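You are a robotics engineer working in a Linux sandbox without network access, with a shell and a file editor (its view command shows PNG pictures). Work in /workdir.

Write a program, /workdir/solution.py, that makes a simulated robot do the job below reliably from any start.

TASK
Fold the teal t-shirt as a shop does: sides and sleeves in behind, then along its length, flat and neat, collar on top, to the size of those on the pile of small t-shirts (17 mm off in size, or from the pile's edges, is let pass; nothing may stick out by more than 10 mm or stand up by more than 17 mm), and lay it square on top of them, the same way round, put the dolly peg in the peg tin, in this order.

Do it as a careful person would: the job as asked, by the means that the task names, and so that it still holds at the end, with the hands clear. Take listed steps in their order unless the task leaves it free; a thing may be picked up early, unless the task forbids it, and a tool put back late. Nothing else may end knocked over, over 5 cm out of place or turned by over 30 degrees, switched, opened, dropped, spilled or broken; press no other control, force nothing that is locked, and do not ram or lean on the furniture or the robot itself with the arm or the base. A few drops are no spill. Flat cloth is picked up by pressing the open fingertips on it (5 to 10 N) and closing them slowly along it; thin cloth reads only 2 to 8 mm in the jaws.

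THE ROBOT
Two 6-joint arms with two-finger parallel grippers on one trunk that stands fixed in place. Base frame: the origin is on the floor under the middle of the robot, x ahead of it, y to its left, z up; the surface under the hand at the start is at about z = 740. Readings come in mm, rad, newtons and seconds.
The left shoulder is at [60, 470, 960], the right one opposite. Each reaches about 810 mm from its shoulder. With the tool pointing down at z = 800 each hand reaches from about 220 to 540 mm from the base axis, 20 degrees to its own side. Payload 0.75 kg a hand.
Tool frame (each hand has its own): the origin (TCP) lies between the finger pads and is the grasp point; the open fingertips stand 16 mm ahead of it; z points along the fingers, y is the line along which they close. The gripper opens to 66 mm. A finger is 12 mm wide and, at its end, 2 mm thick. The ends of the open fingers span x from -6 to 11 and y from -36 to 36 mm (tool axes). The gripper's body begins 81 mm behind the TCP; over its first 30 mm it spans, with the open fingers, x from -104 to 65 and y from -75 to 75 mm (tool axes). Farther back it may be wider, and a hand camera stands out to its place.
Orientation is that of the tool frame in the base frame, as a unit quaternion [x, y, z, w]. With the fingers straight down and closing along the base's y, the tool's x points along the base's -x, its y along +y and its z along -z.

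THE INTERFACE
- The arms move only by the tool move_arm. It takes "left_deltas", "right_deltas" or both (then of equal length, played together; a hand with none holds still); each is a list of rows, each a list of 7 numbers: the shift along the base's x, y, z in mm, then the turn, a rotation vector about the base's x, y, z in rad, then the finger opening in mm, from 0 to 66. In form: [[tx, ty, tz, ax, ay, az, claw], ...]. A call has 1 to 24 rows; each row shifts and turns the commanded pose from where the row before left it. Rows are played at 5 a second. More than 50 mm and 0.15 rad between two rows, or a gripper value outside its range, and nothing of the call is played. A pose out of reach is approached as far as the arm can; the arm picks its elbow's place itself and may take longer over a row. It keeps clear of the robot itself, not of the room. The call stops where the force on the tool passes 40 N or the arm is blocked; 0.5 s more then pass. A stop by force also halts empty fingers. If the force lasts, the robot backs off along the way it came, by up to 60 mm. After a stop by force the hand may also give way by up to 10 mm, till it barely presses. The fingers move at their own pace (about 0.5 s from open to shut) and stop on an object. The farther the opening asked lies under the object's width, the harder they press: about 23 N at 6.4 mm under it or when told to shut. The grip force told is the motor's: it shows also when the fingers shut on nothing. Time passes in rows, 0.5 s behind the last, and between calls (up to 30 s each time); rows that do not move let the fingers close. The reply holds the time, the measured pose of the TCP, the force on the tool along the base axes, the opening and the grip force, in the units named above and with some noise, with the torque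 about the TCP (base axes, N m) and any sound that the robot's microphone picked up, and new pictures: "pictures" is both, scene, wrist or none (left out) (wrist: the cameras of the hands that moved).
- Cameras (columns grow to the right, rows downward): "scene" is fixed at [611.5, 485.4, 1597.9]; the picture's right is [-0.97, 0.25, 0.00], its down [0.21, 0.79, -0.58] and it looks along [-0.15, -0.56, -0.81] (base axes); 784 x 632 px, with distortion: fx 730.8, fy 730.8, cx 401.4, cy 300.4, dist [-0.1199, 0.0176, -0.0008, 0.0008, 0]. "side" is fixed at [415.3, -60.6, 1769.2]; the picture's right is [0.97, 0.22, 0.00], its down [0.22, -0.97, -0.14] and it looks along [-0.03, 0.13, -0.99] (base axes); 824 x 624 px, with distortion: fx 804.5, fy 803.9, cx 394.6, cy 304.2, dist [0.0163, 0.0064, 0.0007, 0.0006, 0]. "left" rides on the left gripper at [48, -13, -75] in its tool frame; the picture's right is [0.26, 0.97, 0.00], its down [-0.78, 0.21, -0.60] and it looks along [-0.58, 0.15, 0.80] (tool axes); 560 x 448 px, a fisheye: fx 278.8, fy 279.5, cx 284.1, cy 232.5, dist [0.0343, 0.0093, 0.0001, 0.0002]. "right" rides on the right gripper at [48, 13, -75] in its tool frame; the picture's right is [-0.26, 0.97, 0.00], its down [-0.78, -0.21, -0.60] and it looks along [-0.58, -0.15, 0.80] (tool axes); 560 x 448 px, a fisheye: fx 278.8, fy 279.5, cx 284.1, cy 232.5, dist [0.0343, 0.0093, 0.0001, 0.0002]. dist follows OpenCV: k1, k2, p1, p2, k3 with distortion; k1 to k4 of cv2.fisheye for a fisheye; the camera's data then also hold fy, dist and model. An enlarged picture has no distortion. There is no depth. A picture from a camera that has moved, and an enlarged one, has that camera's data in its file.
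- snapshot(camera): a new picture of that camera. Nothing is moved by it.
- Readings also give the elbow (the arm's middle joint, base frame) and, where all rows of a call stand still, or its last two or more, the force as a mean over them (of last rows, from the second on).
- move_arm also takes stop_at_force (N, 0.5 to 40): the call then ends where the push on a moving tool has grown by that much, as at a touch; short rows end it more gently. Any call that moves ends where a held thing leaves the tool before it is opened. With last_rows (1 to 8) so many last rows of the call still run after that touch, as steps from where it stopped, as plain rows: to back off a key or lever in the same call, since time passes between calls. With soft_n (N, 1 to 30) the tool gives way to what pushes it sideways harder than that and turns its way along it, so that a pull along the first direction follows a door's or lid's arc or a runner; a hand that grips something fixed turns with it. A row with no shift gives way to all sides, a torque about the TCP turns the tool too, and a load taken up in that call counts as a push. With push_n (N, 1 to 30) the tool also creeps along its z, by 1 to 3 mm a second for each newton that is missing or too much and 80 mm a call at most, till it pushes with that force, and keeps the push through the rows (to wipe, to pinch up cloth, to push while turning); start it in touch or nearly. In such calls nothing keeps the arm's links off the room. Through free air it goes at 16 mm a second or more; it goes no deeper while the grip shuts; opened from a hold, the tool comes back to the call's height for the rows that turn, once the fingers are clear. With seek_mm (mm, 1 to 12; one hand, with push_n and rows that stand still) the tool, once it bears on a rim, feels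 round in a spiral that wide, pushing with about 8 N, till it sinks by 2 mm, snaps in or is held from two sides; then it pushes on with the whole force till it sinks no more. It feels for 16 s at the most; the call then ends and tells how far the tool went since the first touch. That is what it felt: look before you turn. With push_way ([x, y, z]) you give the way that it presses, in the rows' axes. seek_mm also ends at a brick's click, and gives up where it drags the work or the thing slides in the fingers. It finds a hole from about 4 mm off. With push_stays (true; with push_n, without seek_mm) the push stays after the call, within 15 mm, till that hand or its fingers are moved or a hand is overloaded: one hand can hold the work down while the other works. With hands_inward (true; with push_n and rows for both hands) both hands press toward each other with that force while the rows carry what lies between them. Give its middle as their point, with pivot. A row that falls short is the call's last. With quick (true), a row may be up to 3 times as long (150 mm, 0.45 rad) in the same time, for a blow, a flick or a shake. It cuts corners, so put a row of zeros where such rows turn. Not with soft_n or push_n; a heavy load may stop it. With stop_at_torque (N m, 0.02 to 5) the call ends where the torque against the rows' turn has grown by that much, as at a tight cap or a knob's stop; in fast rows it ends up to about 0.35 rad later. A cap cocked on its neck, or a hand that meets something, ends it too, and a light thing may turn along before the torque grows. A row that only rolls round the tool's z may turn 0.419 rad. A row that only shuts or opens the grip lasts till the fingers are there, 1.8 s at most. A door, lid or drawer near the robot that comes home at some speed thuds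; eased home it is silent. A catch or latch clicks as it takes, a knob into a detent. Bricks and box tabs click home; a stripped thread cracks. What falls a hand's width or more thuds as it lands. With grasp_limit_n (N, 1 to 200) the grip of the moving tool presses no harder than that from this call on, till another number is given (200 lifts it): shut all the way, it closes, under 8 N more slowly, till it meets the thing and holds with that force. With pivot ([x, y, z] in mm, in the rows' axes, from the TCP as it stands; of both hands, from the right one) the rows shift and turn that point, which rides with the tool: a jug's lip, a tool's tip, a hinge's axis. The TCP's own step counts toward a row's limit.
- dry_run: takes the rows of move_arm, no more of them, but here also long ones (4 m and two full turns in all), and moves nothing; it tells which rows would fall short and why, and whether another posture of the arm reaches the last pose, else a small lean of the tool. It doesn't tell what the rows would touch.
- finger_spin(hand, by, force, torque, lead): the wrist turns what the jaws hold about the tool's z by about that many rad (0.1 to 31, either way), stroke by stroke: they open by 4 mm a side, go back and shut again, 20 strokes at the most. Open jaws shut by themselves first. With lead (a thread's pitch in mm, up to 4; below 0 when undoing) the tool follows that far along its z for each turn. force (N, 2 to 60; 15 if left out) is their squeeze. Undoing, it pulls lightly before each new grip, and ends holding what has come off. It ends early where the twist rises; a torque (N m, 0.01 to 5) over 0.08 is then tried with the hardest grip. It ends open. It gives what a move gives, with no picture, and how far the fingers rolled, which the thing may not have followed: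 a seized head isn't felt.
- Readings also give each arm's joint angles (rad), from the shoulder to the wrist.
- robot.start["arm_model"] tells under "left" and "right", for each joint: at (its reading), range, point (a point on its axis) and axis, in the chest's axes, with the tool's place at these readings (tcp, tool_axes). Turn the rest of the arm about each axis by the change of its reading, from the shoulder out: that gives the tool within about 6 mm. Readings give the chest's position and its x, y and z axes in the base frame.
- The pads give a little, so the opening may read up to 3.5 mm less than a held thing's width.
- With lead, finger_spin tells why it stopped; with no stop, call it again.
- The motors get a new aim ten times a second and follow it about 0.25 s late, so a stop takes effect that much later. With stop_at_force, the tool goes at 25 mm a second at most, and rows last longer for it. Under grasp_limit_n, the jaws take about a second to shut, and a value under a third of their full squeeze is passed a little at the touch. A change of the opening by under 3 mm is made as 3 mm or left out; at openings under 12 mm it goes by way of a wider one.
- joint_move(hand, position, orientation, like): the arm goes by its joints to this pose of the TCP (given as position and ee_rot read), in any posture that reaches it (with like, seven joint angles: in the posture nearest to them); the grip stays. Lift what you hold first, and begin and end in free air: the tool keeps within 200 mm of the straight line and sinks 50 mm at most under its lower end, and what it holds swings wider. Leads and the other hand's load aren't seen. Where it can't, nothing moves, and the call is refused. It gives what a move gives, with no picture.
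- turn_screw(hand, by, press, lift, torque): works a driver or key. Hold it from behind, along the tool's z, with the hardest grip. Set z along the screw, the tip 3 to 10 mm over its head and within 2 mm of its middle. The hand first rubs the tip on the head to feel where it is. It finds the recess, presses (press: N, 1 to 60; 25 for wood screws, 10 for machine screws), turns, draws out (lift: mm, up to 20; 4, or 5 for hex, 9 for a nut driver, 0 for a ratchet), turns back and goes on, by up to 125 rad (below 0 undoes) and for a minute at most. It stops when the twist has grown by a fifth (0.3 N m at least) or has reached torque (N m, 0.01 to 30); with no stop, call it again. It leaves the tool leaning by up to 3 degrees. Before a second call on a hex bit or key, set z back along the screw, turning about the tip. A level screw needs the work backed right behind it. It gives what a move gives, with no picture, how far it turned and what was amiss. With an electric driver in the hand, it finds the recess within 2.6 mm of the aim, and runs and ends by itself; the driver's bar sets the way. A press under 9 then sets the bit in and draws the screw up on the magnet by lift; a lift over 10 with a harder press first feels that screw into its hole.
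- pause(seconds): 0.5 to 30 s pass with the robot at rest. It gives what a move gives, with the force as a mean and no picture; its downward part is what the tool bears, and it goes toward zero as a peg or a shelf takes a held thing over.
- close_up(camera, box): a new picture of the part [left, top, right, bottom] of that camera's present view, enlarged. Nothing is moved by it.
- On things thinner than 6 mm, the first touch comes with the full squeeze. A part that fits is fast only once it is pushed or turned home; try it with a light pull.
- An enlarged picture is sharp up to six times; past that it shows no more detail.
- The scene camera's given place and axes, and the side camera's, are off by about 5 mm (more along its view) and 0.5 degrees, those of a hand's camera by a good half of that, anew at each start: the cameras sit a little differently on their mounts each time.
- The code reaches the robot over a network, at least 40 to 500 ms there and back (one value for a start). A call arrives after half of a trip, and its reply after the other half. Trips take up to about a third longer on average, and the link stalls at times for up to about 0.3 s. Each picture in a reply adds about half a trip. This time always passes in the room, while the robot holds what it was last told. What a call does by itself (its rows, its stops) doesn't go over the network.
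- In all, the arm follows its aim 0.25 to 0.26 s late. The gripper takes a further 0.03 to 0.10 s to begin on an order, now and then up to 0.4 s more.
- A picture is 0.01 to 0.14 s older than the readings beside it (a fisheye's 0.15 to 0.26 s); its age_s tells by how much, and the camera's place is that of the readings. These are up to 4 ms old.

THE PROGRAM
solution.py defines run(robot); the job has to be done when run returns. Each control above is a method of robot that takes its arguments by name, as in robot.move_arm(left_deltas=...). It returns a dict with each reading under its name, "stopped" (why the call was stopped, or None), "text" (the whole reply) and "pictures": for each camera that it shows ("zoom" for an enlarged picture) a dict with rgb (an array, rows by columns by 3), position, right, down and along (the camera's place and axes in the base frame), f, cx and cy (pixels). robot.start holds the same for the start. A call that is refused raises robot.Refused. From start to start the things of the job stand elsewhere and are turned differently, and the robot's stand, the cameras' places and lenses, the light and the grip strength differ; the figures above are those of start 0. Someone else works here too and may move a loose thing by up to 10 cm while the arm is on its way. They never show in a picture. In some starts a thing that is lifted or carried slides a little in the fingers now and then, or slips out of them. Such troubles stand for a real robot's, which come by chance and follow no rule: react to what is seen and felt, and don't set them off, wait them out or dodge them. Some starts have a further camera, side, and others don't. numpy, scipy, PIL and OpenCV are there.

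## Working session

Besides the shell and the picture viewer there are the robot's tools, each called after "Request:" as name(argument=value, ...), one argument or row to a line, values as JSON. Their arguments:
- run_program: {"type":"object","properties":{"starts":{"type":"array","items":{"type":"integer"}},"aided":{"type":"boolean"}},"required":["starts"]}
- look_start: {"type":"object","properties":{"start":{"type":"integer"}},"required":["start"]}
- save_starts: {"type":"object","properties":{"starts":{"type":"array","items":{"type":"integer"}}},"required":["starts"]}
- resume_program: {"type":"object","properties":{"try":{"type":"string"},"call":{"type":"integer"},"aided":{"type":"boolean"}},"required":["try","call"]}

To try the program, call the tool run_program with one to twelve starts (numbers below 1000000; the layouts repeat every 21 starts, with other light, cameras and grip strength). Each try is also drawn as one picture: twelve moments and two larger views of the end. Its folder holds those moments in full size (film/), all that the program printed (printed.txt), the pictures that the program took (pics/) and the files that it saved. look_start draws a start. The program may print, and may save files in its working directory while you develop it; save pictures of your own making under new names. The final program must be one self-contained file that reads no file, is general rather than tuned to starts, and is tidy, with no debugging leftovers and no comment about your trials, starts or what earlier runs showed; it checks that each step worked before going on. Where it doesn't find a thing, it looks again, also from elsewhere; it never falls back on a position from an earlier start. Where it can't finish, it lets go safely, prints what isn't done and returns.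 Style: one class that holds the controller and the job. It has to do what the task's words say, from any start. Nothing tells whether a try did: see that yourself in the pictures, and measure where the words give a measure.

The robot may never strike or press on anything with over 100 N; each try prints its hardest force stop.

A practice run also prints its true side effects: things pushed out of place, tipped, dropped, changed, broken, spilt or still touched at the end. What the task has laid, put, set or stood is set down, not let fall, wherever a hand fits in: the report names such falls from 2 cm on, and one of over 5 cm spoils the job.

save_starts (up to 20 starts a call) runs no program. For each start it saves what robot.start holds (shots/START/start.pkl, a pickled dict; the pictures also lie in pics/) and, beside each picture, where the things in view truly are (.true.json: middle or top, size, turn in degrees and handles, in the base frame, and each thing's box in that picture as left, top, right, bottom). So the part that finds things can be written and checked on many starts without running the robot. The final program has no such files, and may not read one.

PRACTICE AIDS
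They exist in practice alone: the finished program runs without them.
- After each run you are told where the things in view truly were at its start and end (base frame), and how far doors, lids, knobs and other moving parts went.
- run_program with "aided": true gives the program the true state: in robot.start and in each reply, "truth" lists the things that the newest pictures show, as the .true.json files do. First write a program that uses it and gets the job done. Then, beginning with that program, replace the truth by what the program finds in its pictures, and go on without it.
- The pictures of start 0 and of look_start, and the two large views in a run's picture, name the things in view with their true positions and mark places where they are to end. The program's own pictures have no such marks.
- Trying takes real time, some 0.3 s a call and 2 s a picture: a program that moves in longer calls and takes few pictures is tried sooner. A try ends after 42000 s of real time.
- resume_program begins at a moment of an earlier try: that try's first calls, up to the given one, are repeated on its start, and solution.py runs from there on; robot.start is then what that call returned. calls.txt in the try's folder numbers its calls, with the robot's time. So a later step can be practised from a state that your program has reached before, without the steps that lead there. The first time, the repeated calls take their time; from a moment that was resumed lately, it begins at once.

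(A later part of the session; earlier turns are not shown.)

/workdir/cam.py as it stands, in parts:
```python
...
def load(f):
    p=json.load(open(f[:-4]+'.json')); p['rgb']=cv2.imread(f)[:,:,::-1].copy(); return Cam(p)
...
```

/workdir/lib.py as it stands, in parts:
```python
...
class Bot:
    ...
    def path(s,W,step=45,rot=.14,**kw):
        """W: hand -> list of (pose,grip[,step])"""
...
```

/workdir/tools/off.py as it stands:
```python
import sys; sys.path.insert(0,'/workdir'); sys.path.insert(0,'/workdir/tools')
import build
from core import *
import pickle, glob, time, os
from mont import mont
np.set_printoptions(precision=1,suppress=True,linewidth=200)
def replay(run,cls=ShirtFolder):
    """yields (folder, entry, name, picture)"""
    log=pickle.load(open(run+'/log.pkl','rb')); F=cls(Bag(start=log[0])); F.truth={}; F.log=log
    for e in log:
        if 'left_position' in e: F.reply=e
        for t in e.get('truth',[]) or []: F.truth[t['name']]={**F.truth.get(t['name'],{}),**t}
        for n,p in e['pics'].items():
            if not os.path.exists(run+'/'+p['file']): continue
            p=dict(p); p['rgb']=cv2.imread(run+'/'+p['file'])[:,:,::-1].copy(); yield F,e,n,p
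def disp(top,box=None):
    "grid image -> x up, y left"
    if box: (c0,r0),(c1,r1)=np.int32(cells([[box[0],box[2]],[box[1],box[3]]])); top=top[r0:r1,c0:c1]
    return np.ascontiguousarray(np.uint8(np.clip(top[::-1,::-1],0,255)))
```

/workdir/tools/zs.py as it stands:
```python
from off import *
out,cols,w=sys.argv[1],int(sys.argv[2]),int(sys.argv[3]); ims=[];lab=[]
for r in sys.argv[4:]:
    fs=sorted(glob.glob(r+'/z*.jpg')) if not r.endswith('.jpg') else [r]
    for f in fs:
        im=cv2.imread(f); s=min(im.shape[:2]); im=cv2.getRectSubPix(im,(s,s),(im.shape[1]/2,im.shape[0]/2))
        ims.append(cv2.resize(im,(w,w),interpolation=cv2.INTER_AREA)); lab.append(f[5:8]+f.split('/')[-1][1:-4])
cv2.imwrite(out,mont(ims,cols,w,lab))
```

Request:
run_program(
  starts=[144,145,146,147,148,149,150,153,156,157,160,163],
  aided=true,
)

```text
start 144: the program ran to its end; ended at 1182 s after 505 calls; force stops 0; side effects: none; picture: runs/045_start144/film.png
truly, at the start (base frame, mm): teal t-shirt middle [455.0, -187.0, 766.0], its own corners (two of the hem, then the upper outer ends) [[472.0, -194.0, 741.0], [440.0, -135.0, 741.0], [420.0, -98.0, 745.0], [518.0, -263.0, 741.0]], the middle of its top edge [459.0, -72.0, 741.0], 24% lying open; dolly peg middle [294.0, 42.0, 747.0], turned 158.0 degrees; peg tin top [430.0, 151.0, 744.0], turned -86.0 degrees; peg tin middle [430.0, 151.0, 765.0], turned -86.0 degrees
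truly, at the end (base frame, mm): teal t-shirt middle [355.0, -634.0, 813.0], its own corners (two of the hem, then the upper outer ends) [[436.0, -579.0, 810.0], [433.0, -615.0, 813.0], [409.0, -565.0, 803.0], [378.0, -582.0, 816.0]], the middle of its top edge [462.0, -600.0, 804.0], 28% lying open; dolly peg middle [426.0, 154.0, 751.0], turned 98.0 degrees; peg tin top [428.0, 153.0, 744.0], turned -84.0 degrees; folded orange t-shirt middle [360.0, -632.0, 792.0], turned -72.0 degrees; folded grey t-shirt middle [370.0, -631.0, 771.0], turned -71.0 degrees; folded yellow t-shirt middle [363.0, -626.0, 750.0], turned -74.0 degrees

start 145: the program ran to its end; ended at 519 s after 257 calls; force stops 0; side effects: none; picture: runs/045_start145/film.png
truly, at the start (base frame, mm): teal t-shirt middle [435.0, -159.0, 766.0], its own corners (two of the hem, then the upper outer ends) [[449.0, -172.0, 741.0], [440.0, -106.0, 741.0], [433.0, -64.0, 745.0], [468.0, -252.0, 741.0]], the middle of its top edge [479.0, -52.0, 741.0], 24% lying open; dolly peg middle [321.0, 69.0, 747.0], turned 31.0 degrees; peg tin top [503.0, 176.0, 744.0], turned -86.0 degrees; peg tin middle [503.0, 176.0, 765.0], turned -86.0 degrees
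truly, at the end (base frame, mm): teal t-shirt middle [529.0, -503.0, 814.0], its own corners (two of the hem, then the upper outer ends) [[618.0, -464.0, 805.0], [618.0, -521.0, 807.0], [569.0, -459.0, 803.0], [512.0, -444.0, 811.0]], the middle of its top edge [634.0, -470.0, 804.0], 26% lying open; dolly peg middle [506.0, 168.0, 751.0], turned 94.0 degrees; peg tin top [506.0, 169.0, 744.0], turned -86.0 degrees; folded orange t-shirt middle [544.0, -495.0, 792.0], turned -83.0 degrees; folded grey t-shirt middle [557.0, -492.0, 771.0], turned -81.0 degrees; folded yellow t-shirt middle [550.0, -491.0, 750.0], turned -82.0 degrees

start 146: the program ran to its end; ended at 807 s after 371 calls; force stops 1, the hardest at 40 N; side effects: none; picture: runs/045_start146/film.png
truly, at the start (base frame, mm): teal t-shirt middle [416.0, -269.0, 766.0], its own corners (two of the hem, then the upper outer ends) [[435.0, -269.0, 741.0], [384.0, -226.0, 741.0], [352.0, -199.0, 745.0], [502.0, -317.0, 741.0]], the middle of its top edge [379.0, -160.0, 741.0], 24% lying open; dolly peg middle [409.0, 22.0, 747.0], turned -20.0 degrees; peg tin top [588.0, -133.0, 744.0], turned -74.0 degrees; peg tin middle [588.0, -133.0, 765.0], turned -74.0 degrees; folded orange t-shirt middle [346.0, -707.0, 792.0], turned -81.0 degrees; folded grey t-shirt middle [359.0, -702.0, 771.0], turned -80.0 degrees
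truly, at the end (base frame, mm): teal t-shirt middle [339.0, -710.0, 814.0], its own corners (two of the hem, then the upper outer ends) [[417.0, -661.0, 808.0], [422.0, -726.0, 808.0], [379.0, -645.0, 803.0], [359.0, -710.0, 813.0]], the middle of its top edge [458.0, -698.0, 805.0], 28% lying open; dolly peg middle [591.0, -131.0, 751.0], turned -72.0 degrees; peg tin top [587.0, -131.0, 744.0], turned -73.0 degrees; folded orange t-shirt middle [347.0, -702.0, 792.0], turned -84.0 degrees; folded grey t-shirt middle [359.0, -699.0, 771.0], turned -82.0 degrees; folded yellow t-shirt middle [352.0, -697.0, 750.0], turned -83.0 degrees

start 147: the program ran to its end; ended at 509 s after 247 calls; force stops 0; side effects: none; picture: runs/045_start147/film.png
truly, at the start (base frame, mm): teal t-shirt middle [537.0, -149.0, 766.0], its own corners (two of the hem, then the upper outer ends) [[555.0, -156.0, 741.0], [524.0, -97.0, 741.0], [503.0, -60.0, 745.0], [600.0, -225.0, 741.0]], the middle of its top edge [542.0, -34.0, 741.0], 24% lying open; dolly peg middle [365.0, -16.0, 747.0], turned -144.0 degrees; peg tin top [659.0, 114.0, 744.0], turned -96.0 degrees; peg tin middle [659.0, 114.0, 765.0], turned -96.0 degrees
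truly, at the end (base frame, mm): teal t-shirt middle [513.0, -537.0, 815.0], its own corners (two of the hem, then the upper outer ends) [[573.0, -469.0, 814.0], [584.0, -527.0, 812.0], [535.0, -480.0, 803.0], [516.0, -473.0, 824.0]], the middle of its top edge [611.0, -481.0, 805.0], 26% lying open; dolly peg middle [649.0, 127.0, 751.0], turned -93.0 degrees; peg tin top [640.0, 127.0, 744.0], turned -95.0 degrees; folded orange t-shirt middle [519.0, -534.0, 792.0], turned -60.0 degrees; folded grey t-shirt middle [529.0, -536.0, 771.0], turned -59.0 degrees; folded yellow t-shirt middle [522.0, -538.0, 750.0], turned -60.0 degrees

start 148: the program ran to its end; ended at 678 s after 296 calls; force stops 0; side effects: none; picture: runs/045_start148/film.png
truly, at the start (base frame, mm): teal t-shirt middle [397.0, -360.0, 766.0], its own corners (two of the hem, then the upper outer ends) [[414.0, -366.0, 741.0], [379.0, -309.0, 741.0], [357.0, -274.0, 745.0], [464.0, -432.0, 741.0]], the middle of its top edge [394.0, -245.0, 741.0], 24% lying open; dolly peg middle [321.0, -199.0, 747.0], turned -173.0 degrees; peg tin top [542.0, -46.0, 744.0], turned -109.0 degrees; peg tin middle [542.0, -46.0, 765.0], turned -109.0 degrees; folded orange t-shirt middle [374.0, -682.0, 792.0], turned -95.0 degrees; folded grey t-shirt middle [385.0, -688.0, 771.0], turned -94.0 degrees; folded yellow t-shirt middle [379.0, -684.0, 750.0], turned -96.0 degrees
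truly, at the end (base frame, mm): teal t-shirt middle [369.0, -678.0, 815.0], its own corners (two of the hem, then the upper outer ends) [[433.0, -602.0, 804.0], [437.0, -680.0, 811.0], [421.0, -621.0, 803.0], [379.0, -733.0, 826.0]], the middle of its top edge [472.0, -691.0, 804.0], 24% lying open; dolly peg middle [542.0, -39.0, 751.0], turned 90.0 degrees; peg tin top [538.0, -42.0, 744.0], turned -107.0 degrees; folded orange t-shirt middle [375.0, -683.0, 792.0], turned -95.0 degrees; folded grey t-shirt middle [385.0, -688.0, 771.0], turned -94.0 degrees; folded yellow t-shirt middle [379.0, -684.0, 750.0], turned -96.0 degrees

start 149: the program ran to its end; ended at 652 s after 299 calls; force stops 0; side effects: none; picture: runs/045_start149/film.png
truly, at the start (base frame, mm): teal t-shirt middle [391.0, -325.0, 766.0], its own corners (two of the hem, then the upper outer ends) [[408.0, -332.0, 741.0], [376.0, -274.0, 741.0], [355.0, -237.0, 745.0], [455.0, -401.0, 741.0]], the middle of its top edge [393.0, -210.0, 741.0], 24% lying open; dolly peg middle [284.0, 20.0, 747.0], turned 141.0 degrees; peg tin top [471.0, -41.0, 744.0], turned -91.0 degrees; peg tin middle [471.0, -41.0, 765.0], turned -91.0 degrees
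truly, at the end (base frame, mm): teal t-shirt middle [377.0, -711.0, 814.0], its own corners (two of the hem, then the upper outer ends) [[481.0, -729.0, 812.0], [422.0, -732.0, 808.0], [388.0, -662.0, 806.0], [396.0, -706.0, 818.0]], the middle of its top edge [456.0, -779.0, 804.0], 26% lying open; dolly peg middle [463.0, -38.0, 751.0], turned -111.0 degrees; peg tin top [466.0, -31.0, 744.0], turned -94.0 degrees; folded orange t-shirt middle [381.0, -717.0, 792.0], turned -117.0 degrees; folded grey t-shirt middle [387.0, -719.0, 771.0], turned -116.0 degrees; folded yellow t-shirt middle [384.0, -712.0, 750.0], turned -118.0 degrees

start 150: the program ran to its end; ended at 1218 s after 487 calls; force stops 0; side effects: none; picture: runs/045_start150/film.png
truly, at the start (base frame, mm): teal t-shirt middle [487.0, -306.0, 766.0], its own corners (two of the hem, then the upper outer ends) [[503.0, -316.0, 741.0], [483.0, -252.0, 741.0], [469.0, -212.0, 745.0], [536.0, -392.0, 741.0]], the middle of its top edge [512.0, -193.0, 741.0], 24% lying open; dolly peg middle [481.0, -50.0, 747.0], turned -76.0 degrees; peg tin top [475.0, 106.0, 744.0], turned 43.0 degrees; peg tin middle [475.0, 106.0, 765.0], turned 43.0 degrees
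truly, at the end (base frame, mm): teal t-shirt middle [541.0, -654.0, 813.0], its own corners (two of the hem, then the upper outer ends) [[596.0, -584.0, 807.0], [619.0, -641.0, 809.0], [557.0, -591.0, 804.0], [555.0, -611.0, 820.0]], the middle of its top edge [645.0, -593.0, 804.0], 29% lying open; dolly peg middle [571.0, 278.0, 747.0], turned -91.0 degrees; peg tin top [791.0, 244.0, 744.0], turned 91.0 degrees; folded orange t-shirt middle [544.0, -649.0, 792.0], turned -59.0 degrees
Not done (put tin back): the tin is out of reach
Not done (put peg in tin): the peg is out of reach

start 153: the program ran to its end; ended at 502 s after 240 calls; force stops 0; side effects: none; picture: runs/045_start153/film.png
truly, at the start (base frame, mm): teal t-shirt middle [494.0, -134.0, 766.0], its own corners (two of the hem, then the upper outer ends) [[512.0, -139.0, 741.0], [475.0, -84.0, 741.0], [451.0, -49.0, 745.0], [564.0, -204.0, 741.0]], the middle of its top edge [488.0, -19.0, 741.0], 24% lying open; dolly peg middle [295.0, 24.0, 747.0], turned -158.0 degrees; peg tin top [654.0, 105.0, 744.0], turned -112.0 degrees
truly, at the end (base frame, mm): teal t-shirt middle [537.0, -500.0, 814.0], its own corners (two of the hem, then the upper outer ends) [[635.0, -508.0, 805.0], [583.0, -560.0, 810.0], [570.0, -485.0, 805.0], [562.0, -474.0, 821.0]], the middle of its top edge [647.0, -519.0, 807.0], 27% lying open; dolly peg middle [643.0, 108.0, 751.0], turned -114.0 degrees; peg tin top [639.0, 113.0, 744.0], turned -114.0 degrees; folded orange t-shirt middle [540.0, -505.0, 792.0], turned -107.0 degrees; folded grey t-shirt middle [549.0, -513.0, 771.0], turned -106.0 degrees; folded yellow t-shirt middle [544.0, -505.0, 750.0], turned -109.0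 degrees

start 156: the program ran to its end; ended at 545 s after 263 calls; force stops 1, the hardest at 40 N; side effects: none; picture: runs/045_start156/film.png
truly, at the start (base frame, mm): teal t-shirt middle [474.0, -227.0, 766.0], its own corners (two of the hem, then the upper outer ends) [[488.0, -239.0, 741.0], [477.0, -173.0, 741.0], [470.0, -132.0, 745.0], [509.0, -319.0, 741.0]], the middle of its top edge [515.0, -120.0, 741.0], 24% lying open; dolly peg middle [406.0, 149.0, 747.0], turned -144.0 degrees; peg tin top [558.0, 56.0, 744.0], turned -56.0 degrees; peg tin middle [558.0, 56.0, 765.0], turned -56.0 degrees
truly, at the end (base frame, mm): teal t-shirt middle [504.0, -638.0, 814.0], its own corners (two of the hem, then the upper outer ends) [[601.0, -645.0, 808.0], [554.0, -683.0, 808.0], [582.0, -609.0, 803.0], [536.0, -645.0, 820.0]], the middle of its top edge [605.0, -687.0, 804.0], 27% lying open; dolly peg middle [562.0, 50.0, 751.0], turned -102.0 degrees; peg tin top [555.0, 55.0, 744.0], turned -68.0 degrees; folded orange t-shirt middle [514.0, -645.0, 792.0], turned -115.0 degrees; folded grey t-shirt middle [521.0, -648.0, 771.0], turned -114.0 degrees; folded yellow t-shirt middle [517.0, -639.0, 750.0], turned -116.0 degrees

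start 157: the program ran to its end; ended at 1237 s after 585 calls; force stops 0; side effects: none; picture: runs/045_start157/film.png
truly, at the start (base frame, mm): teal t-shirt middle [408.0, -205.0, 766.0], its own corners (two of the hem, then the upper outer ends) [[425.0, -212.0, 741.0], [396.0, -153.0, 741.0], [376.0, -115.0, 745.0], [469.0, -283.0, 741.0]], the middle of its top edge [416.0, -90.0, 741.0], 24% lying open; dolly peg middle [353.0, 100.0, 747.0], turned 126.0 degrees; peg tin top [545.0, 59.0, 744.0], turned -64.0 degrees; peg tin middle [545.0, 59.0, 765.0], turned -64.0 degrees
truly, at the end (base frame, mm): teal t-shirt middle [373.0, -628.0, 814.0], its own corners (two of the hem, then the upper outer ends) [[424.0, -530.0, 811.0], [430.0, -590.0, 808.0], [415.0, -531.0, 803.0], [375.0, -623.0, 816.0]], the middle of its top edge [483.0, -583.0, 804.0], 27% lying open; dolly peg middle [547.0, 58.0, 751.0], turned 100.0 degrees; peg tin top [540.0, 60.0, 744.0], turned -64.0 degrees; folded orange t-shirt middle [383.0, -621.0, 792.0], turned -67.0 degrees; folded grey t-shirt middle [392.0, -623.0, 771.0], turned -65.0 degrees; folded yellow t-shirt middle [385.0, -618.0, 750.0], turned -68.0 degrees

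start 160: the program ran to its end; ended at 1694 s after 749 calls; force stops 0; side effects: none; picture: runs/045_start160/film.png
truly, at the start (base frame, mm): teal t-shirt middle [513.0, 48.0, 766.0], its own corners (two of the hem, then the upper outer ends) [[530.0, 58.0, 741.0], [464.0, 67.0, 741.0], [422.0, 72.0, 745.0], [612.0, 54.0, 741.0]], the middle of its top edge [423.0, 119.0, 741.0], 24% lying open; dolly peg middle [243.0, 97.0, 747.0], turned -139.0 degrees; peg tin top [290.0, 256.0, 744.0], turned -64.0 degrees; peg tin middle [290.0, 256.0, 765.0], turned -64.0 degrees
truly, at the end (base frame, mm): teal t-shirt middle [537.0, 125.0, 749.0], its own corners (two of the hem, then the upper outer ends) [[726.0, -13.0, 748.0], [446.0, -89.0, 754.0], [361.0, 142.0, 741.0], [662.0, 256.0, 761.0]], the middle of its top edge [491.0, 220.0, 742.0], 68% lying open; dolly peg middle [287.0, 262.0, 751.0], turned 117.0 degrees; peg tin top [291.0, 260.0, 744.0], turned -64.0 degrees; peg tin middle [291.0, 260.0, 765.0], turned -64.0 degrees
Not done (fold and stack): dev time limit

start 163: the program ran to its end; ended at 611 s after 267 calls; force stops 0; side effects: none; picture: runs/045_start163/film.png
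truly, at the start (base frame, mm): teal t-shirt middle [486.0, -258.0, 766.0], its own corners (two of the hem, then the upper outer ends) [[501.0, -269.0, 741.0], [486.0, -204.0, 741.0], [477.0, -163.0, 745.0], [525.0, -349.0, 741.0]], the middle of its top edge [522.0, -149.0, 741.0], 24% lying open; dolly peg middle [326.0, -75.0, 747.0], turned 19.0 degrees; peg tin top [547.0, 18.0, 744.0], turned -79.0 degrees; peg tin middle [547.0, 18.0, 765.0], turned -79.0 degrees
truly, at the end (base frame, mm): teal t-shirt middle [426.0, -750.0, 815.0], its own corners (two of the hem, then the upper outer ends) [[490.0, -664.0, 805.0], [520.0, -773.0, 804.0], [450.0, -691.0, 803.0], [467.0, -789.0, 818.0]], the middle of its top edge [533.0, -726.0, 804.0], 27% lying open; dolly peg middle [553.0, 21.0, 751.0], turned -58.0 degrees; peg tin top [548.0, 12.0, 744.0], turned -75.0 degrees; folded orange t-shirt middle [432.0, -750.0, 792.0], turned -72.0 degrees
```

```bash
cd /workdir; cat > tools/summ.sh <<'EOF'
for r in "$@"; do echo "$r"; grep -E '^FIT|^STACK|^TIDY|^LAYBY|^DRAG|^LYING' $r/out.txt | python -c "
import sys,re
o=[];on=False;k=0
for l in sys.stdin:
    if l.startswith('LYING'): k+=1; last=l.strip()[l.find('over'):]
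    elif l.startswith('FIT'):
        if on: continue
        n=re.findall(r'-?\d+\.?\d*',l)
        o.append(f\"{n[3][1:4]}:{float(n[8]):.0f}x{float(n[9]):.0f}\"+(f's{float(n[10])/1000:.1f}' if len(n)>10 else ''))
    elif l.startswith('STACK'): on='True' in l; k=0; o.append('S'+l.split()[1][0])
    elif l.startswith('TIDY'): on=False; o.append(f'\n      TIDY {l.split()[1]} looks={k} {last}\n   ')
    else: o.append(l[0])
print('   ',' '.join(o).rstrip())"; grep REPORT $r/out.txt | tail -1 | cut -c1-170; grep -E 'Traceback' -A12 $r/out.txt | tail -4; done
EOF
bash tools/summ.sh runs/045_*
```

```text
runs/045_start144
    .23:262x196s0.0 L .74:410x365s0.9 L .92:428x400s4.1 .94:430x314 .89:432x208 .81:227x226 .80:232x229 ST 
      TIDY False looks=3 G
    .19:229x183s0.0 L .38:308x353s0.3 L .67:417x483s5.3 L .88:430x421s2.2 L .88:410x453s5.0 L .92:430x412s3.9 L .91:431x376s4.4 .93:435x294 .94:439x186 .90:219x210 .89:225x204 ST 
      TIDY True looks=3 over [-3.9  4.9  7.4 -5.6] size [229.4 185.3] 0.946
REPORT on3 com [-5. -0.] neck [107.  -1.] [[-110, -72], [110, -99], [91, 85], [-112, 68]] z 11.0 28.0 slab [360.0, -632.0] -72.0
runs/045_start145
    .24:217x232s0.0 L .79:413x404s2.2 L .94:434x438s6.4 .94:439x328 .90:434x177 .92:217x183 .94:221x187 ST 
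      TIDY True looks=5 over [ 0.9  0.2 -5.  -4. ] size [222.7 184.3] 0.943
REPORT on5 com [-16.  -6.] neck [92. 14.] [[-103, -91], [94, -91], [86, 79], [-114, 60]] z 12.0 32.0 slab [544.0, -495.0] -83.0
runs/045_start146
    .29:219x291s0.0 L .24:302x158s0.0 L .43:378x281s0.0 L .69:423x346s0.0 L .85:416x457s5.3 D .76:408x395s5.3 L .88:437x414s2.8 L .87:411x456s5.3 L .93:433x423s5.2 .94:430x339 .94:428x182 .89:228x194 .89:232x194 ST 
      TIDY True looks=3 over [-0.3  3.4  0.8 -1. ] size [226.5 186.2] 0.939
REPORT on3 com [-9. -7.] neck [111.  -8.] [[-110, -86], [107, -97], [96, 75], [-113, 69]] z 12.0 32.0 slab [347.0, -702.0] -84.0
runs/045_start147
    .23:205x240s0.0 L .78:383x400s2.7 L .93:437x418s5.3 .95:436x314 .92:434x177 .93:230x184 .94:231x180 ST 
      TIDY True looks=4 over [-7.5  6.5 -4.   1.4] size [214.8 193.8] 0.939
REPORT on4 com [-7.  0.] neck [106.  -0.] [[-93, -83], [82, -106], [101, 78], [-110, 68]] z 13.0 39.0 slab [519.0, -534.0] -60.0
runs/045_start148
    .23:264x193s0.0 D .26:238x258s0.0 L .78:385x427s3.9 L .90:428x433s5.9 .89:427x335 .90:425x196 .84:223x216 .83:224x222 ST 
      TIDY True looks=8 over [-10.4  -4.6  -6.   -0.9] size [211.3 179.9] 0.898
REPORT on8 com [-6.  4.] neck [97.  0.] [[-95, -69], [116, -53], [88, 89], [-105, 67]] z 13.0 34.0 slab [375.0, -683.0] -95.0
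runs/045_start149
    .24:215x238s0.0 D .26:225x268s0.0 L .74:414x379s1.0 L .88:412x401s4.2 L .90:427x380s2.8 .92:435x302 .92:434x198 .88:226x198 .88:228x201 ST 
      TIDY True looks=8 over [ 2.2 -4.8  1.   1.8] size [229.4 183.1] 0.917
REPORT on8 com [-6.  4.] neck [ 95. -21.] [[-105, -76], [107, -80], [104, 81], [-84, 93]] z 12.0 34.0 slab [381.0, -717.0] -117.0
runs/045_start150
    .27:244x263s0.0 D .28:266x265s0.0 L .50:413x291s0.0 L .77:425x482s7.6 L .82:443x422s4.3 L .87:439x347s2.5 L .86:424x347s0.8 L .28:270x299s0.0 L .70:431x478s6.8 L .93:423x467s7.2 L .86:385x454s6.2 L .93:427x427s5.6 .95:430x332 .94:431x180 .92:230x188 .91:230x192 ST 
      TIDY True looks=4 over [-2.   2.9  9.   0.2] size [232.4 189.6] 0.921
REPORT on4 com [-5. -3.] neck [115.  -4.] [[-105, -89], [108, -100], [105, 74], [-104, 80]] z 11.0 29.0 slab [544.0, -649.0] -59.0
runs/045_start153
    .23:195x246s0.0 L .74:413x368s1.1 L .93:427x418s4.7 .94:431x320 .92:430x182 .94:225x186 .94:228x187 ST 
      TIDY True looks=4 over [-7.5 -0.4  4.3  0.2] size [222.9 185.7] 0.954
REPORT on4 com [-4.  4.] neck [106.  18.] [[-98, -68], [95, -90], [106, 86], [-102, 84]] z 12.0 34.0 slab [540.0, -505.0] -107.0
runs/045_start156
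    .23:250x210s0.0 D .24:218x244s0.0 L .81:402x422s3.6 L .91:438x392s5.2 .91:449x308 .93:440x199 .91:225x203 .90:227x205 ST 
      TIDY True looks=4 over [-1.7  3.   2.6  3.5] size [224.8 193.5] 0.943
REPORT on4 com [-12.   2.] neck [100.   0.] [[-103, -80], [99, -95], [85, 86], [-112, 75]] z 12.0 33.0 slab [514.0, -645.0] -115.0
runs/045_start157
    .24:243x229s0.0 L .56:370x321s0.3 L .78:412x353s1.2 L .73:394x297s0.0 L .89:397x480s8.3 L .87:426x341s0.1 L .90:428x356s2.2 .92:424x285 .95:423x193 .85:236x207 .85:240x203 ST 
      TIDY False looks=3 G
    .19:182x232s0.0 L .43:383x297s0.0 L .82:398x379s1.6 L .89:422x361s2.4 L .89:423x366s2.4 L .90:419x377s2.6 .94:435x312 .95:435x196 .88:236x196 .87:233x202 ST 
      TIDY True looks=3 over [ 4.4 -0.3  5.5 -1.7] size [238.5 182.1] 0.898
REPORT on3 com [-12.  -3.] neck [107.  -4.] [[-111, -79], [113, -94], [87, 70], [-115, 65]] z 12.0 35.0 slab [383.0, -621.0] -67.0
runs/045_start160
    .22:242x187s0.0 D .21:245x199s0.0 L .65:387x318s0.0 L .92:425x396s4.3 .87:427x373 .78:428x182 .90:227x183 .90:227x184 .91:228x182 .89:223x193 SF .26:248x217s0.0 L .28:214x279s0.0 L .45:350x306s0.0 L .84:404x466s5.5 L .83:398x467s5.7 L .82:399x454s5.0 L .80:391x449s4.8 L .84:381x455s5.4 L .78:361x448s5.4 L .87:412x366s2.4 L .88:419x352s1.9 L .89:423x373s2.4 .89:426x323 .86:417x185 .93:232x187 .92:237x188 ST 
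      TIDY False looks=15 over [-0.9 15.6 15.  14.6] size [236.8 227.4] 0.846
    .19:200x212s0.0 L .44:373x305s0.0 L .69:336x395s2.3
REPORT on15 com [-8.  6.] neck [117.  -0.] [[-95, -102], [79, -101], [77, 107], [-105, 75]] z 12.0 33.0 slab [736.0, -249.0] -47.0
runs/045_start163
    .26:235x244s0.0 D .26:202x283s0.0 L .76:421x367s1.0 L .93:432x434s6.6 .94:431x334 .91:433x186 .94:228x184 .94:230x184 ST 
      TIDY True looks=4 over [-6.7  5.   0.8  1.5] size [220.  188.8] 0.957
REPORT on4 com [-6.  2.] neck [103.  -8.] [[-105, -72], [82, -104], [101, 79], [-102, 88]] z 13.0 33.0 slab [432.0, -750.0] -72.0
```

```bash
cd /workdir; cat tools/last.sh; grep -h -B1 '!!' runs/045_*/out.txt | cut -c1-260 | head -90
```

```text
cd /workdir; r=$(ls -d runs/* | tail -1); date; echo $r; grep -E "${G:-.}" $r/out.txt | grep -v look_from | cut -c1-170; rm -f a.png; python tools/zs.py a.png ${1:-4} ${2:-400} $r
#35 bring/carry t=73.1 real=4 l:[585. 232. 784.] t0.7 e=[-103. -100.   -0.] Fz=5 g=2.4
    !! ["left hand out of reach, approached as far as the arm can: row 11 (row 11: the arm can't take that pose from this posture; short by 5.0 mm and 0.087 rad)"]
#36 carry/let_go t=74.1 real=1 l:[584. 232. 781.] t0.7 e=[-1. -0. 11.] Fz=5 g=2.4
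    !! ["left hand out of reach, approached as far as the arm can: row 1 (row 1: the arm can't take that pose from this posture; short by 17.0 mm and 0.07 rad)"]
--
#125 fold_side/pinch t=258.1 real=10 l:[ 278. -117.  746.] t0.4 e=[ 1. -1. 11.] Fz=5 g=36.0 r:[ 542. -186.  745.] t0.1 e=[ 2. -1.  6.] Fz=9 g=35.4
    !! ["left hand out of reach, approached as far as the arm can: row 1 (row 1: the arm would meet the robot's body; short by 7.0 mm and 0.0 rad)"]
#126 fold_side/pinch t=259.7 real=17 l:[ 278. -119.  746.] t0.4 e=[ 0. -2. -0.] Fz=6 g=3.3 r:[ 544. -184.  746.] t0.1 e=[2. 2. 0.] Fz=4 g=2.1
    !! ["left hand out of reach, approached as far as the arm can: row 1 (row 1: the arm would meet the robot's body; short by 11.0 mm and 0.14 rad)"]
--
#171 look_from/travel t=365.0 real=2 r:[ 375. -428. 1068.] t0.5 e=[-113. -392.   37.] Fz=4 g=66.0
    !! ['right hand out of reach, approached as far as the arm can: row 8 (row 8: joint 6 at its end (1 is at the shoulder); short by 13.0 mm and 0.14 rad)']
--
#427 look_from/travel t=966.7 real=1 r:[ 364. -461. 1075.] t0.5 e=[-119. -445.   44.] Fz=5 g=65.4
    !! ['right hand out of reach, approached as far as the arm can: row 8 (row 8: joint 6 at its end (1 is at the shoulder); short by 11.0 mm and 0.122 rad)']
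--
#228 look_from/travel t=471.6 real=2 r:[ 490. -505.  940.] t0.8 e=[ -14. -193.    1.] Fz=-2 g=66.0
    !! ["right hand out of reach, approached as far as the arm can: row 14 (row 14: the arm can't take that pose from this posture; short by 10.0 mm and 0.122 rad)"]
--
#59 lay/pinch t=105.1 real=10 l:[ 356. -164.  747.] t0.7 e=[ 3. -3.  7.] Fz=-1 g=3.2 r:[ 384. -406.  741.] t0.1 e=[-1.  2.  3.] Fz=0 g=5.6
    !! ['stopped in row 1 (right hand): the force on the tool passed its limit at 40 N (the readings are from after the stop); the commanded pose is now the measured one']
--
#81 lay/lead t=157.3 real=23 l:[ 355.  170. 1180.] t0.9 e=[-278.   -6.  391.] Fz=5 g=2.2 r:[ 357. -175. 1178.] t0.8 e=[-276.    1.  389.] Fz=-9 g=3.1
    !! ['right hand out of reach, approached as far as the arm can: row 8 (row 8: joint 5 at its end (1 is at the shoulder); short by 5.0 mm and 0.122 rad)']
#82 lay/lead t=158.3 real=10 l:[ 348.  173. 1185.] t0.9 e=[-285.   -3.  396.] Fz=5 g=2.2 r:[ 355. -174. 1179.] t0.8 e=[-278.    2.  390.] Fz=-8 g=3.2
    !! ['right hand out of reach, approached as far as the arm can: row 1 (row 1: joint 5 at its end (1 is at the shoulder); short by 5.0 mm and 0.122 rad)']
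#83 lay/lead t=159.3 real=8 l:[ 341.  176. 1188.] t0.9 e=[-292.   -0.  399.] Fz=4 g=2.2 r:[ 354. -173. 1178.] t0.8 e=[-279.    3.  389.] Fz=-0 g=3.2
    !! ['right hand out of reach, approached as far as the arm can: row 1 (row 1: joint 5 at its end (1 is at the shoulder); short by 7.0 mm and 0.14 rad)']
--
#280 look_from/travel t=583.4 real=1 r:[ 376. -473. 1071.] t0.5 e=[-106. -452.   39.] Fz=6 g=65.7
    !! ['right hand out of reach, approached as far as the arm can: row 7 (row 7: joint 6 at its end (1 is at the shoulder); short by 4.0 mm and 0.035 rad)']
--
#218 look_from/travel t=466.0 real=1 r:[ 489. -508.  948.] t0.8 e=[ -17. -169.    9.] Fz=0 g=65.3
    !! ["right hand out of reach, approached as far as the arm can: row 2 (row 2: the arm can't take that pose from this posture; short by 4.0 mm and 0.105 rad)"]
--
#179 look_from/travel t=353.8 real=1 r:[ 385. -477. 1076.] t0.5 e=[-104. -467.   44.] Fz=5 g=66.0
    !! ['right hand out of reach, approached as far as the arm can: row 6 (row 6: joint 6 at its end (1 is at the shoulder); short by 13.0 mm and 0.017 rad)']
--
#136 fold_side/pinch t=262.0 real=5 l:[544. 192. 745.] t0.1 e=[1. 1. 7.] Fz=12 g=35.8 r:[290. 163. 747.] t0.5 e=[-3.  2.  7.] Fz=4 g=35.8
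    !! ["right hand out of reach, approached as far as the arm can: row 4 (row 4: the arm would meet the robot's body; short by 4.0 mm and 0.0 rad)"]
--
#138 fold_side/pinch t=263.6 real=7 r:[293. 168. 747.] t0.6 e=[ 3.  5. 16.] Fz=4 g=35.8
    !! ["right hand out of reach, approached as far as the arm can: row 1 (row 1: the arm would meet the robot's body; short by 35.0 mm and 0.035 rad)"]
--
#196 look_from/travel t=382.8 real=1 r:[ 405. -434. 1061.] t0.5 e=[ -81. -409.   30.] Fz=4 g=65.5
    !! ['right hand out of reach, approached as far as the arm can: row 9 (row 9: joint 6 at its end (1 is at the shoulder); short by 10.0 mm and 0.105 rad)']
--
#232 pull_taut/lead t=540.3 real=19 l:[ 582.  166. 1189.] t1.3 e=[-0. -0.  4.] Fz=0 g=0.0 r:[ 582. -165. 1178.] t1.3 e=[ 0.  1. -4.] Fz=3 g=2.6
    !! ['stopped in row 1 (left hand): the held thing left the tool; the commanded pose is now the measured one']
--
#471 look_from/travel t=1169.5 real=1 r:[ 516. -620.  949.] t0.8 e=[ -54. -165.   10.] Fz=-0 g=65.5
    !! ["right hand out of reach, approached as far as the arm can: row 2 (row 2: the arm can't take that pose from this posture; short by 4.0 mm and 0.122 rad)"]
--
#211 look_from/travel t=458.9 real=2 r:[ 487. -505.  939.] t0.8 e=[ -14. -187.   -0.] Fz=-1 g=66.0
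    !! ["right hand out of reach, approached as far as the arm can: row 13 (row 13: the arm can't take that pose from this posture; short by 17.0 mm and 0.087 rad)"]
--
#79 lay/pinch t=138.2 real=11 l:[454. -75. 749.] t0.5 e=[-7. -8.  9.] Fz=-0 g=4.0 r:[ 549. -293.  744.] t0.1 e=[-0.  1.  4.] Fz=6 g=20.9
    !! ['stopped in row 1 (left hand): the force on the tool passed its limit at 40 N (the readings are from after the stop); the commanded pose is now the measured one']
--
#232 look_from/travel t=495.2 real=2 r:[ 460. -633.  939.] t0.8 e=[ -72. -180.   -1.] Fz=-2 g=65.9
    !! ["right hand out of reach, approached as far as the arm can: row 14 (row 14: the arm can't take that pose from this posture; short by 12.0 mm and 0.122 rad)"]
--
#257 look_from/travel t=485.3 real=1 r:[ 383. -447. 1073.] t0.5 e=[-103. -423.   42.] Fz=4 g=66.0
    !! ['right hand out of reach, approached as far as the arm can: row 6 (row 6: joint 6 at its end (1 is at the shoulder); short by 10.0 mm and 0.122 rad)']
--
#507 look_from/travel t=1044.2 real=1 r:[ 380. -448. 1074.] t0.5 e=[-105. -427.   43.] Fz=5 g=65.6
    !! ['right hand out of reach, approached as far as the arm can: row 6 (row 6: joint 6 at its end (1 is at the shoulder); short by 13.0 mm and 0.14 rad)']
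--
#166 fold_over/lead t=361.6 real=96 l:[301. 183. 788.] t0.2 e=[  9. -15.  13.] Fz=-3 g=3.0 r:[588.  64. 796.] t0.9 e=[11. -4.  2.] Fz=-4 g=3.7
    !! ["right hand out of reach, approached as far as the arm can: row 15 (row 15: the arm can't take that pose from this posture; short by 18.0 mm and 0.087 rad)"]
--
#181 fold_over/release t=397.6 real=43 l:[616. 167. 784.] t0.6 e=[-10.  -0. -54.] Fz=3 g=40.0 r:[552.  80. 780.] t0.9 e=[-17.   0. -66.] Fz=-1 g=40.3
    !! ["right hand out of reach, approached as far as the arm can: row 6 (row 6: the arm can't take that pose from this posture; short by 19.0 mm and 0.105 rad)"]
--
#224 scoop/travel t=484.2 real=2 r:[398.   1. 870.] t0.9 e=[-2. -0. 71.] Fz=-5 g=62.2
    !! ["right hand out of reach, approached as far as the arm can: row 13 (row 13: the arm can't take that pose from this posture; short by 18.0 mm and 0.122 rad)"]
#226 scoop/travel t=491.4 real=3 r:[387. -37. 886.] t0.9 e=[-13. -38.  88.] Fz=4 g=62.2
    !! ['right hand out of reach, approached as far as the arm can: row 16 (row 16: joint 6 at its end (1 is at the shoulder); short by 8.0 mm and 0.017 rad)']
--
#249 lay/lead t=538.7 real=45 l:[668. 225. 787.] t0.7 e=[-13.  -6.   2.] Fz=2 g=6.3 r:[666. -52. 805.] t0.9 e=[-15.   3.  12.] Fz=8 g=3.3
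    !! ["right hand out of reach, approached as far as the arm can: row 12 (row 12: the arm can't take that pose from this posture; short by 10.0 mm and 0.087 rad)"]
#250 lay/lead t=539.9 real=17 l:[672. 227. 781.] t0.7 e=[-9. -4. -4.] Fz=-1 g=6.3 r:[672. -53. 792.] t0.9 e=[-9.  2. -1.] Fz=6 g=3.3
    !! ["right hand out of reach, approached as far as the arm can: row 1 (row 1: the arm can't take that pose from this posture; short by 7.0 mm and 0.035 rad)"]
--
#253 lay/release t=547.0 real=35 l:[666. 253. 741.] t0.8 e=[-22.   9. -57.] Fz=3 g=26.3 r:[654. -50. 757.] t0.8 e=[-14.  27. -49.] Fz=0 g=26.3
    !! ["right hand out of reach, approached as far as the arm can: row 1 (row 1: the arm can't take that pose from this posture; short by 0.0 mm and 0.07 rad)"]
--
#281 lay/release t=610.8 real=31 l:[679. 278. 742.] t0.7 e=[-27.   1. -56.] Fz=2 g=25.5 r:[674. -87. 762.] t0.9 e=[-10.  20. -44.] Fz=2 g=25.9
    !! ["right hand out of reach, approached as far as the arm can: row 1 (row 1: the arm can't take that pose from this posture; short by 0.0 mm and 0.052 rad)"]
--
```

```bash
cd /workdir; rm -f a.png b.png; A=""; B=""; for r in runs/045_*; do A="$A $(ls $r/z*_on*.jpg | tail -1)"; B="$B $(ls $r/z*_end.jpg | tail -1)"; done; python tools/zs.py a.png 4 460 $A; python tools/zs.py b.png 4 460 $B; grep -nE 'carry|bring|let_go' runs/045_start150/out.txt | cut -c1-150; python - <<'EOF'
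import pickle,sys
sys.path.insert(0,'/workdir')
log=pickle.load(open('/workdir/runs/045_start150/log.pkl','rb'))
last={}
for e in log:
    for t in e.get('truth') or []:
        if t['name'] in('peg tin','dolly peg'):
            c=t.get('centre') or t.get('top'); k=(round(c[0]/4),round(c[1]/4))
            if last.get(t['name'])!=k: print(e['n'],t['name'],c,t.get('yaw')); last[t['name']]=k
EOF
```

```text
16:#33 carry/travel t=74.7 real=2 l:[496. 165. 818.] t0.7 e=[-1.  0.  3.] Fz=3 g=36.0
17:#34 bring/carry t=76.9 real=1 l:[498. 165. 775.] t0.7 e=[ 2. -0.  5.] Fz=9 g=2.6
18:#35 bring/carry t=80.5 real=4 l:[742. 290. 779.] t0.7 e=[-3.  1. -5.] Fz=3 g=2.6
19:#36 carry/let_go t=81.9 real=1 l:[747. 290. 776.] t0.7 e=[2. 1. 6.] Fz=8 g=2.6
20:#37 carry/let_go t=84.0 real=2 l:[744. 291. 836.] t0.7 e=[-1.  2.  1.] Fz=-5 g=15.5
23:#42 carry/travel t=95.9 real=2 r:[489. -52. 788.] t0.1 e=[-2. -2. -1.] Fz=2 g=36.0
24:#43 bring/carry t=98.3 real=1 r:[488. -52. 741.] t0.1 e=[-3. -1. -3.] Fz=10 g=0.0
25:#44 carry/let_go t=100.5 real=2 r:[491. -51. 810.] t0.1 e=[ 0. -1.  1.] Fz=-5 g=13.0
29:#51 carry/travel t=113.2 real=2 r:[584. -69. 789.] t0.4 e=[-0.  1. -0.] Fz=3 g=36.0
30:#52 bring/carry t=115.6 real=1 r:[584. -68. 744.] t0.4 e=[-1.  2.  0.] Fz=4 g=13.8
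31:#53 bring/carry t=118.8 real=3 r:[379.  -1. 759.] t0.4 e=[-1. -1.  1.] Fz=-6 g=13.8
32:#54 carry/let_go t=120.2 real=1 r:[378.  -2. 744.] t0.4 e=[-2. -2.  0.] Fz=2 g=13.8
33:#55 carry/let_go t=123.0 real=2 r:[379.   2. 810.] t0.4 e=[-1.  2.  1.] Fz=-6 g=26.8
37:#62 carry/travel t=141.8 real=3 l:[378.   2. 787.] t0.0 e=[ 1.  2. -2.] Fz=3 g=35.9
38:#63 bring/carry t=144.2 real=2 l:[379.   1. 743.] t0.0 e=[ 2.  1. -1.] Fz=7 g=13.8
39:#64 bring/carry t=147.4 real=3 l:[577. 279. 758.] t0.0 e=[-3. -1. -0.] Fz=2 g=13.8
40:#65 carry/let_go t=148.8 real=1 l:[579. 279. 744.] t0.0 e=[-1. -1.  0.] Fz=4 g=13.8
41:#66 carry/let_go t=150.8 real=1 l:[580. 279. 810.] t0.0 e=[ 0. -1.  1.] Fz=-5 g=26.8
0 dolly peg [481.0, -50.0, 747.0] -76.0
0 peg tin [475.0, 106.0, 744.0] 43.0
34 peg tin [460.0, 112.0, 744.0] 27.0
35 peg tin [762.0, 238.0, 746.0] 89.0
35 peg tin [763.0, 238.0, 767.0] 89.0
36 peg tin [769.0, 238.0, 744.0] 89.0
42 dolly peg [485.0, -51.0, 747.0] -76.0
43 dolly peg [575.0, -70.0, 747.0] -76.0
52 dolly peg [575.0, -68.0, 747.0] -77.0
53 dolly peg [370.0, 0.0, 764.0] -16.0
63 dolly peg [371.0, 0.0, 747.0] -30.0
64 dolly peg [569.0, 278.0, 762.0] -91.0
65 dolly peg [571.0, 278.0, 748.0] -91.0
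103 peg tin [782.0, 243.0, 744.0] 92.0
263 peg tin [791.0, 244.0, 765.0] 91.0
```

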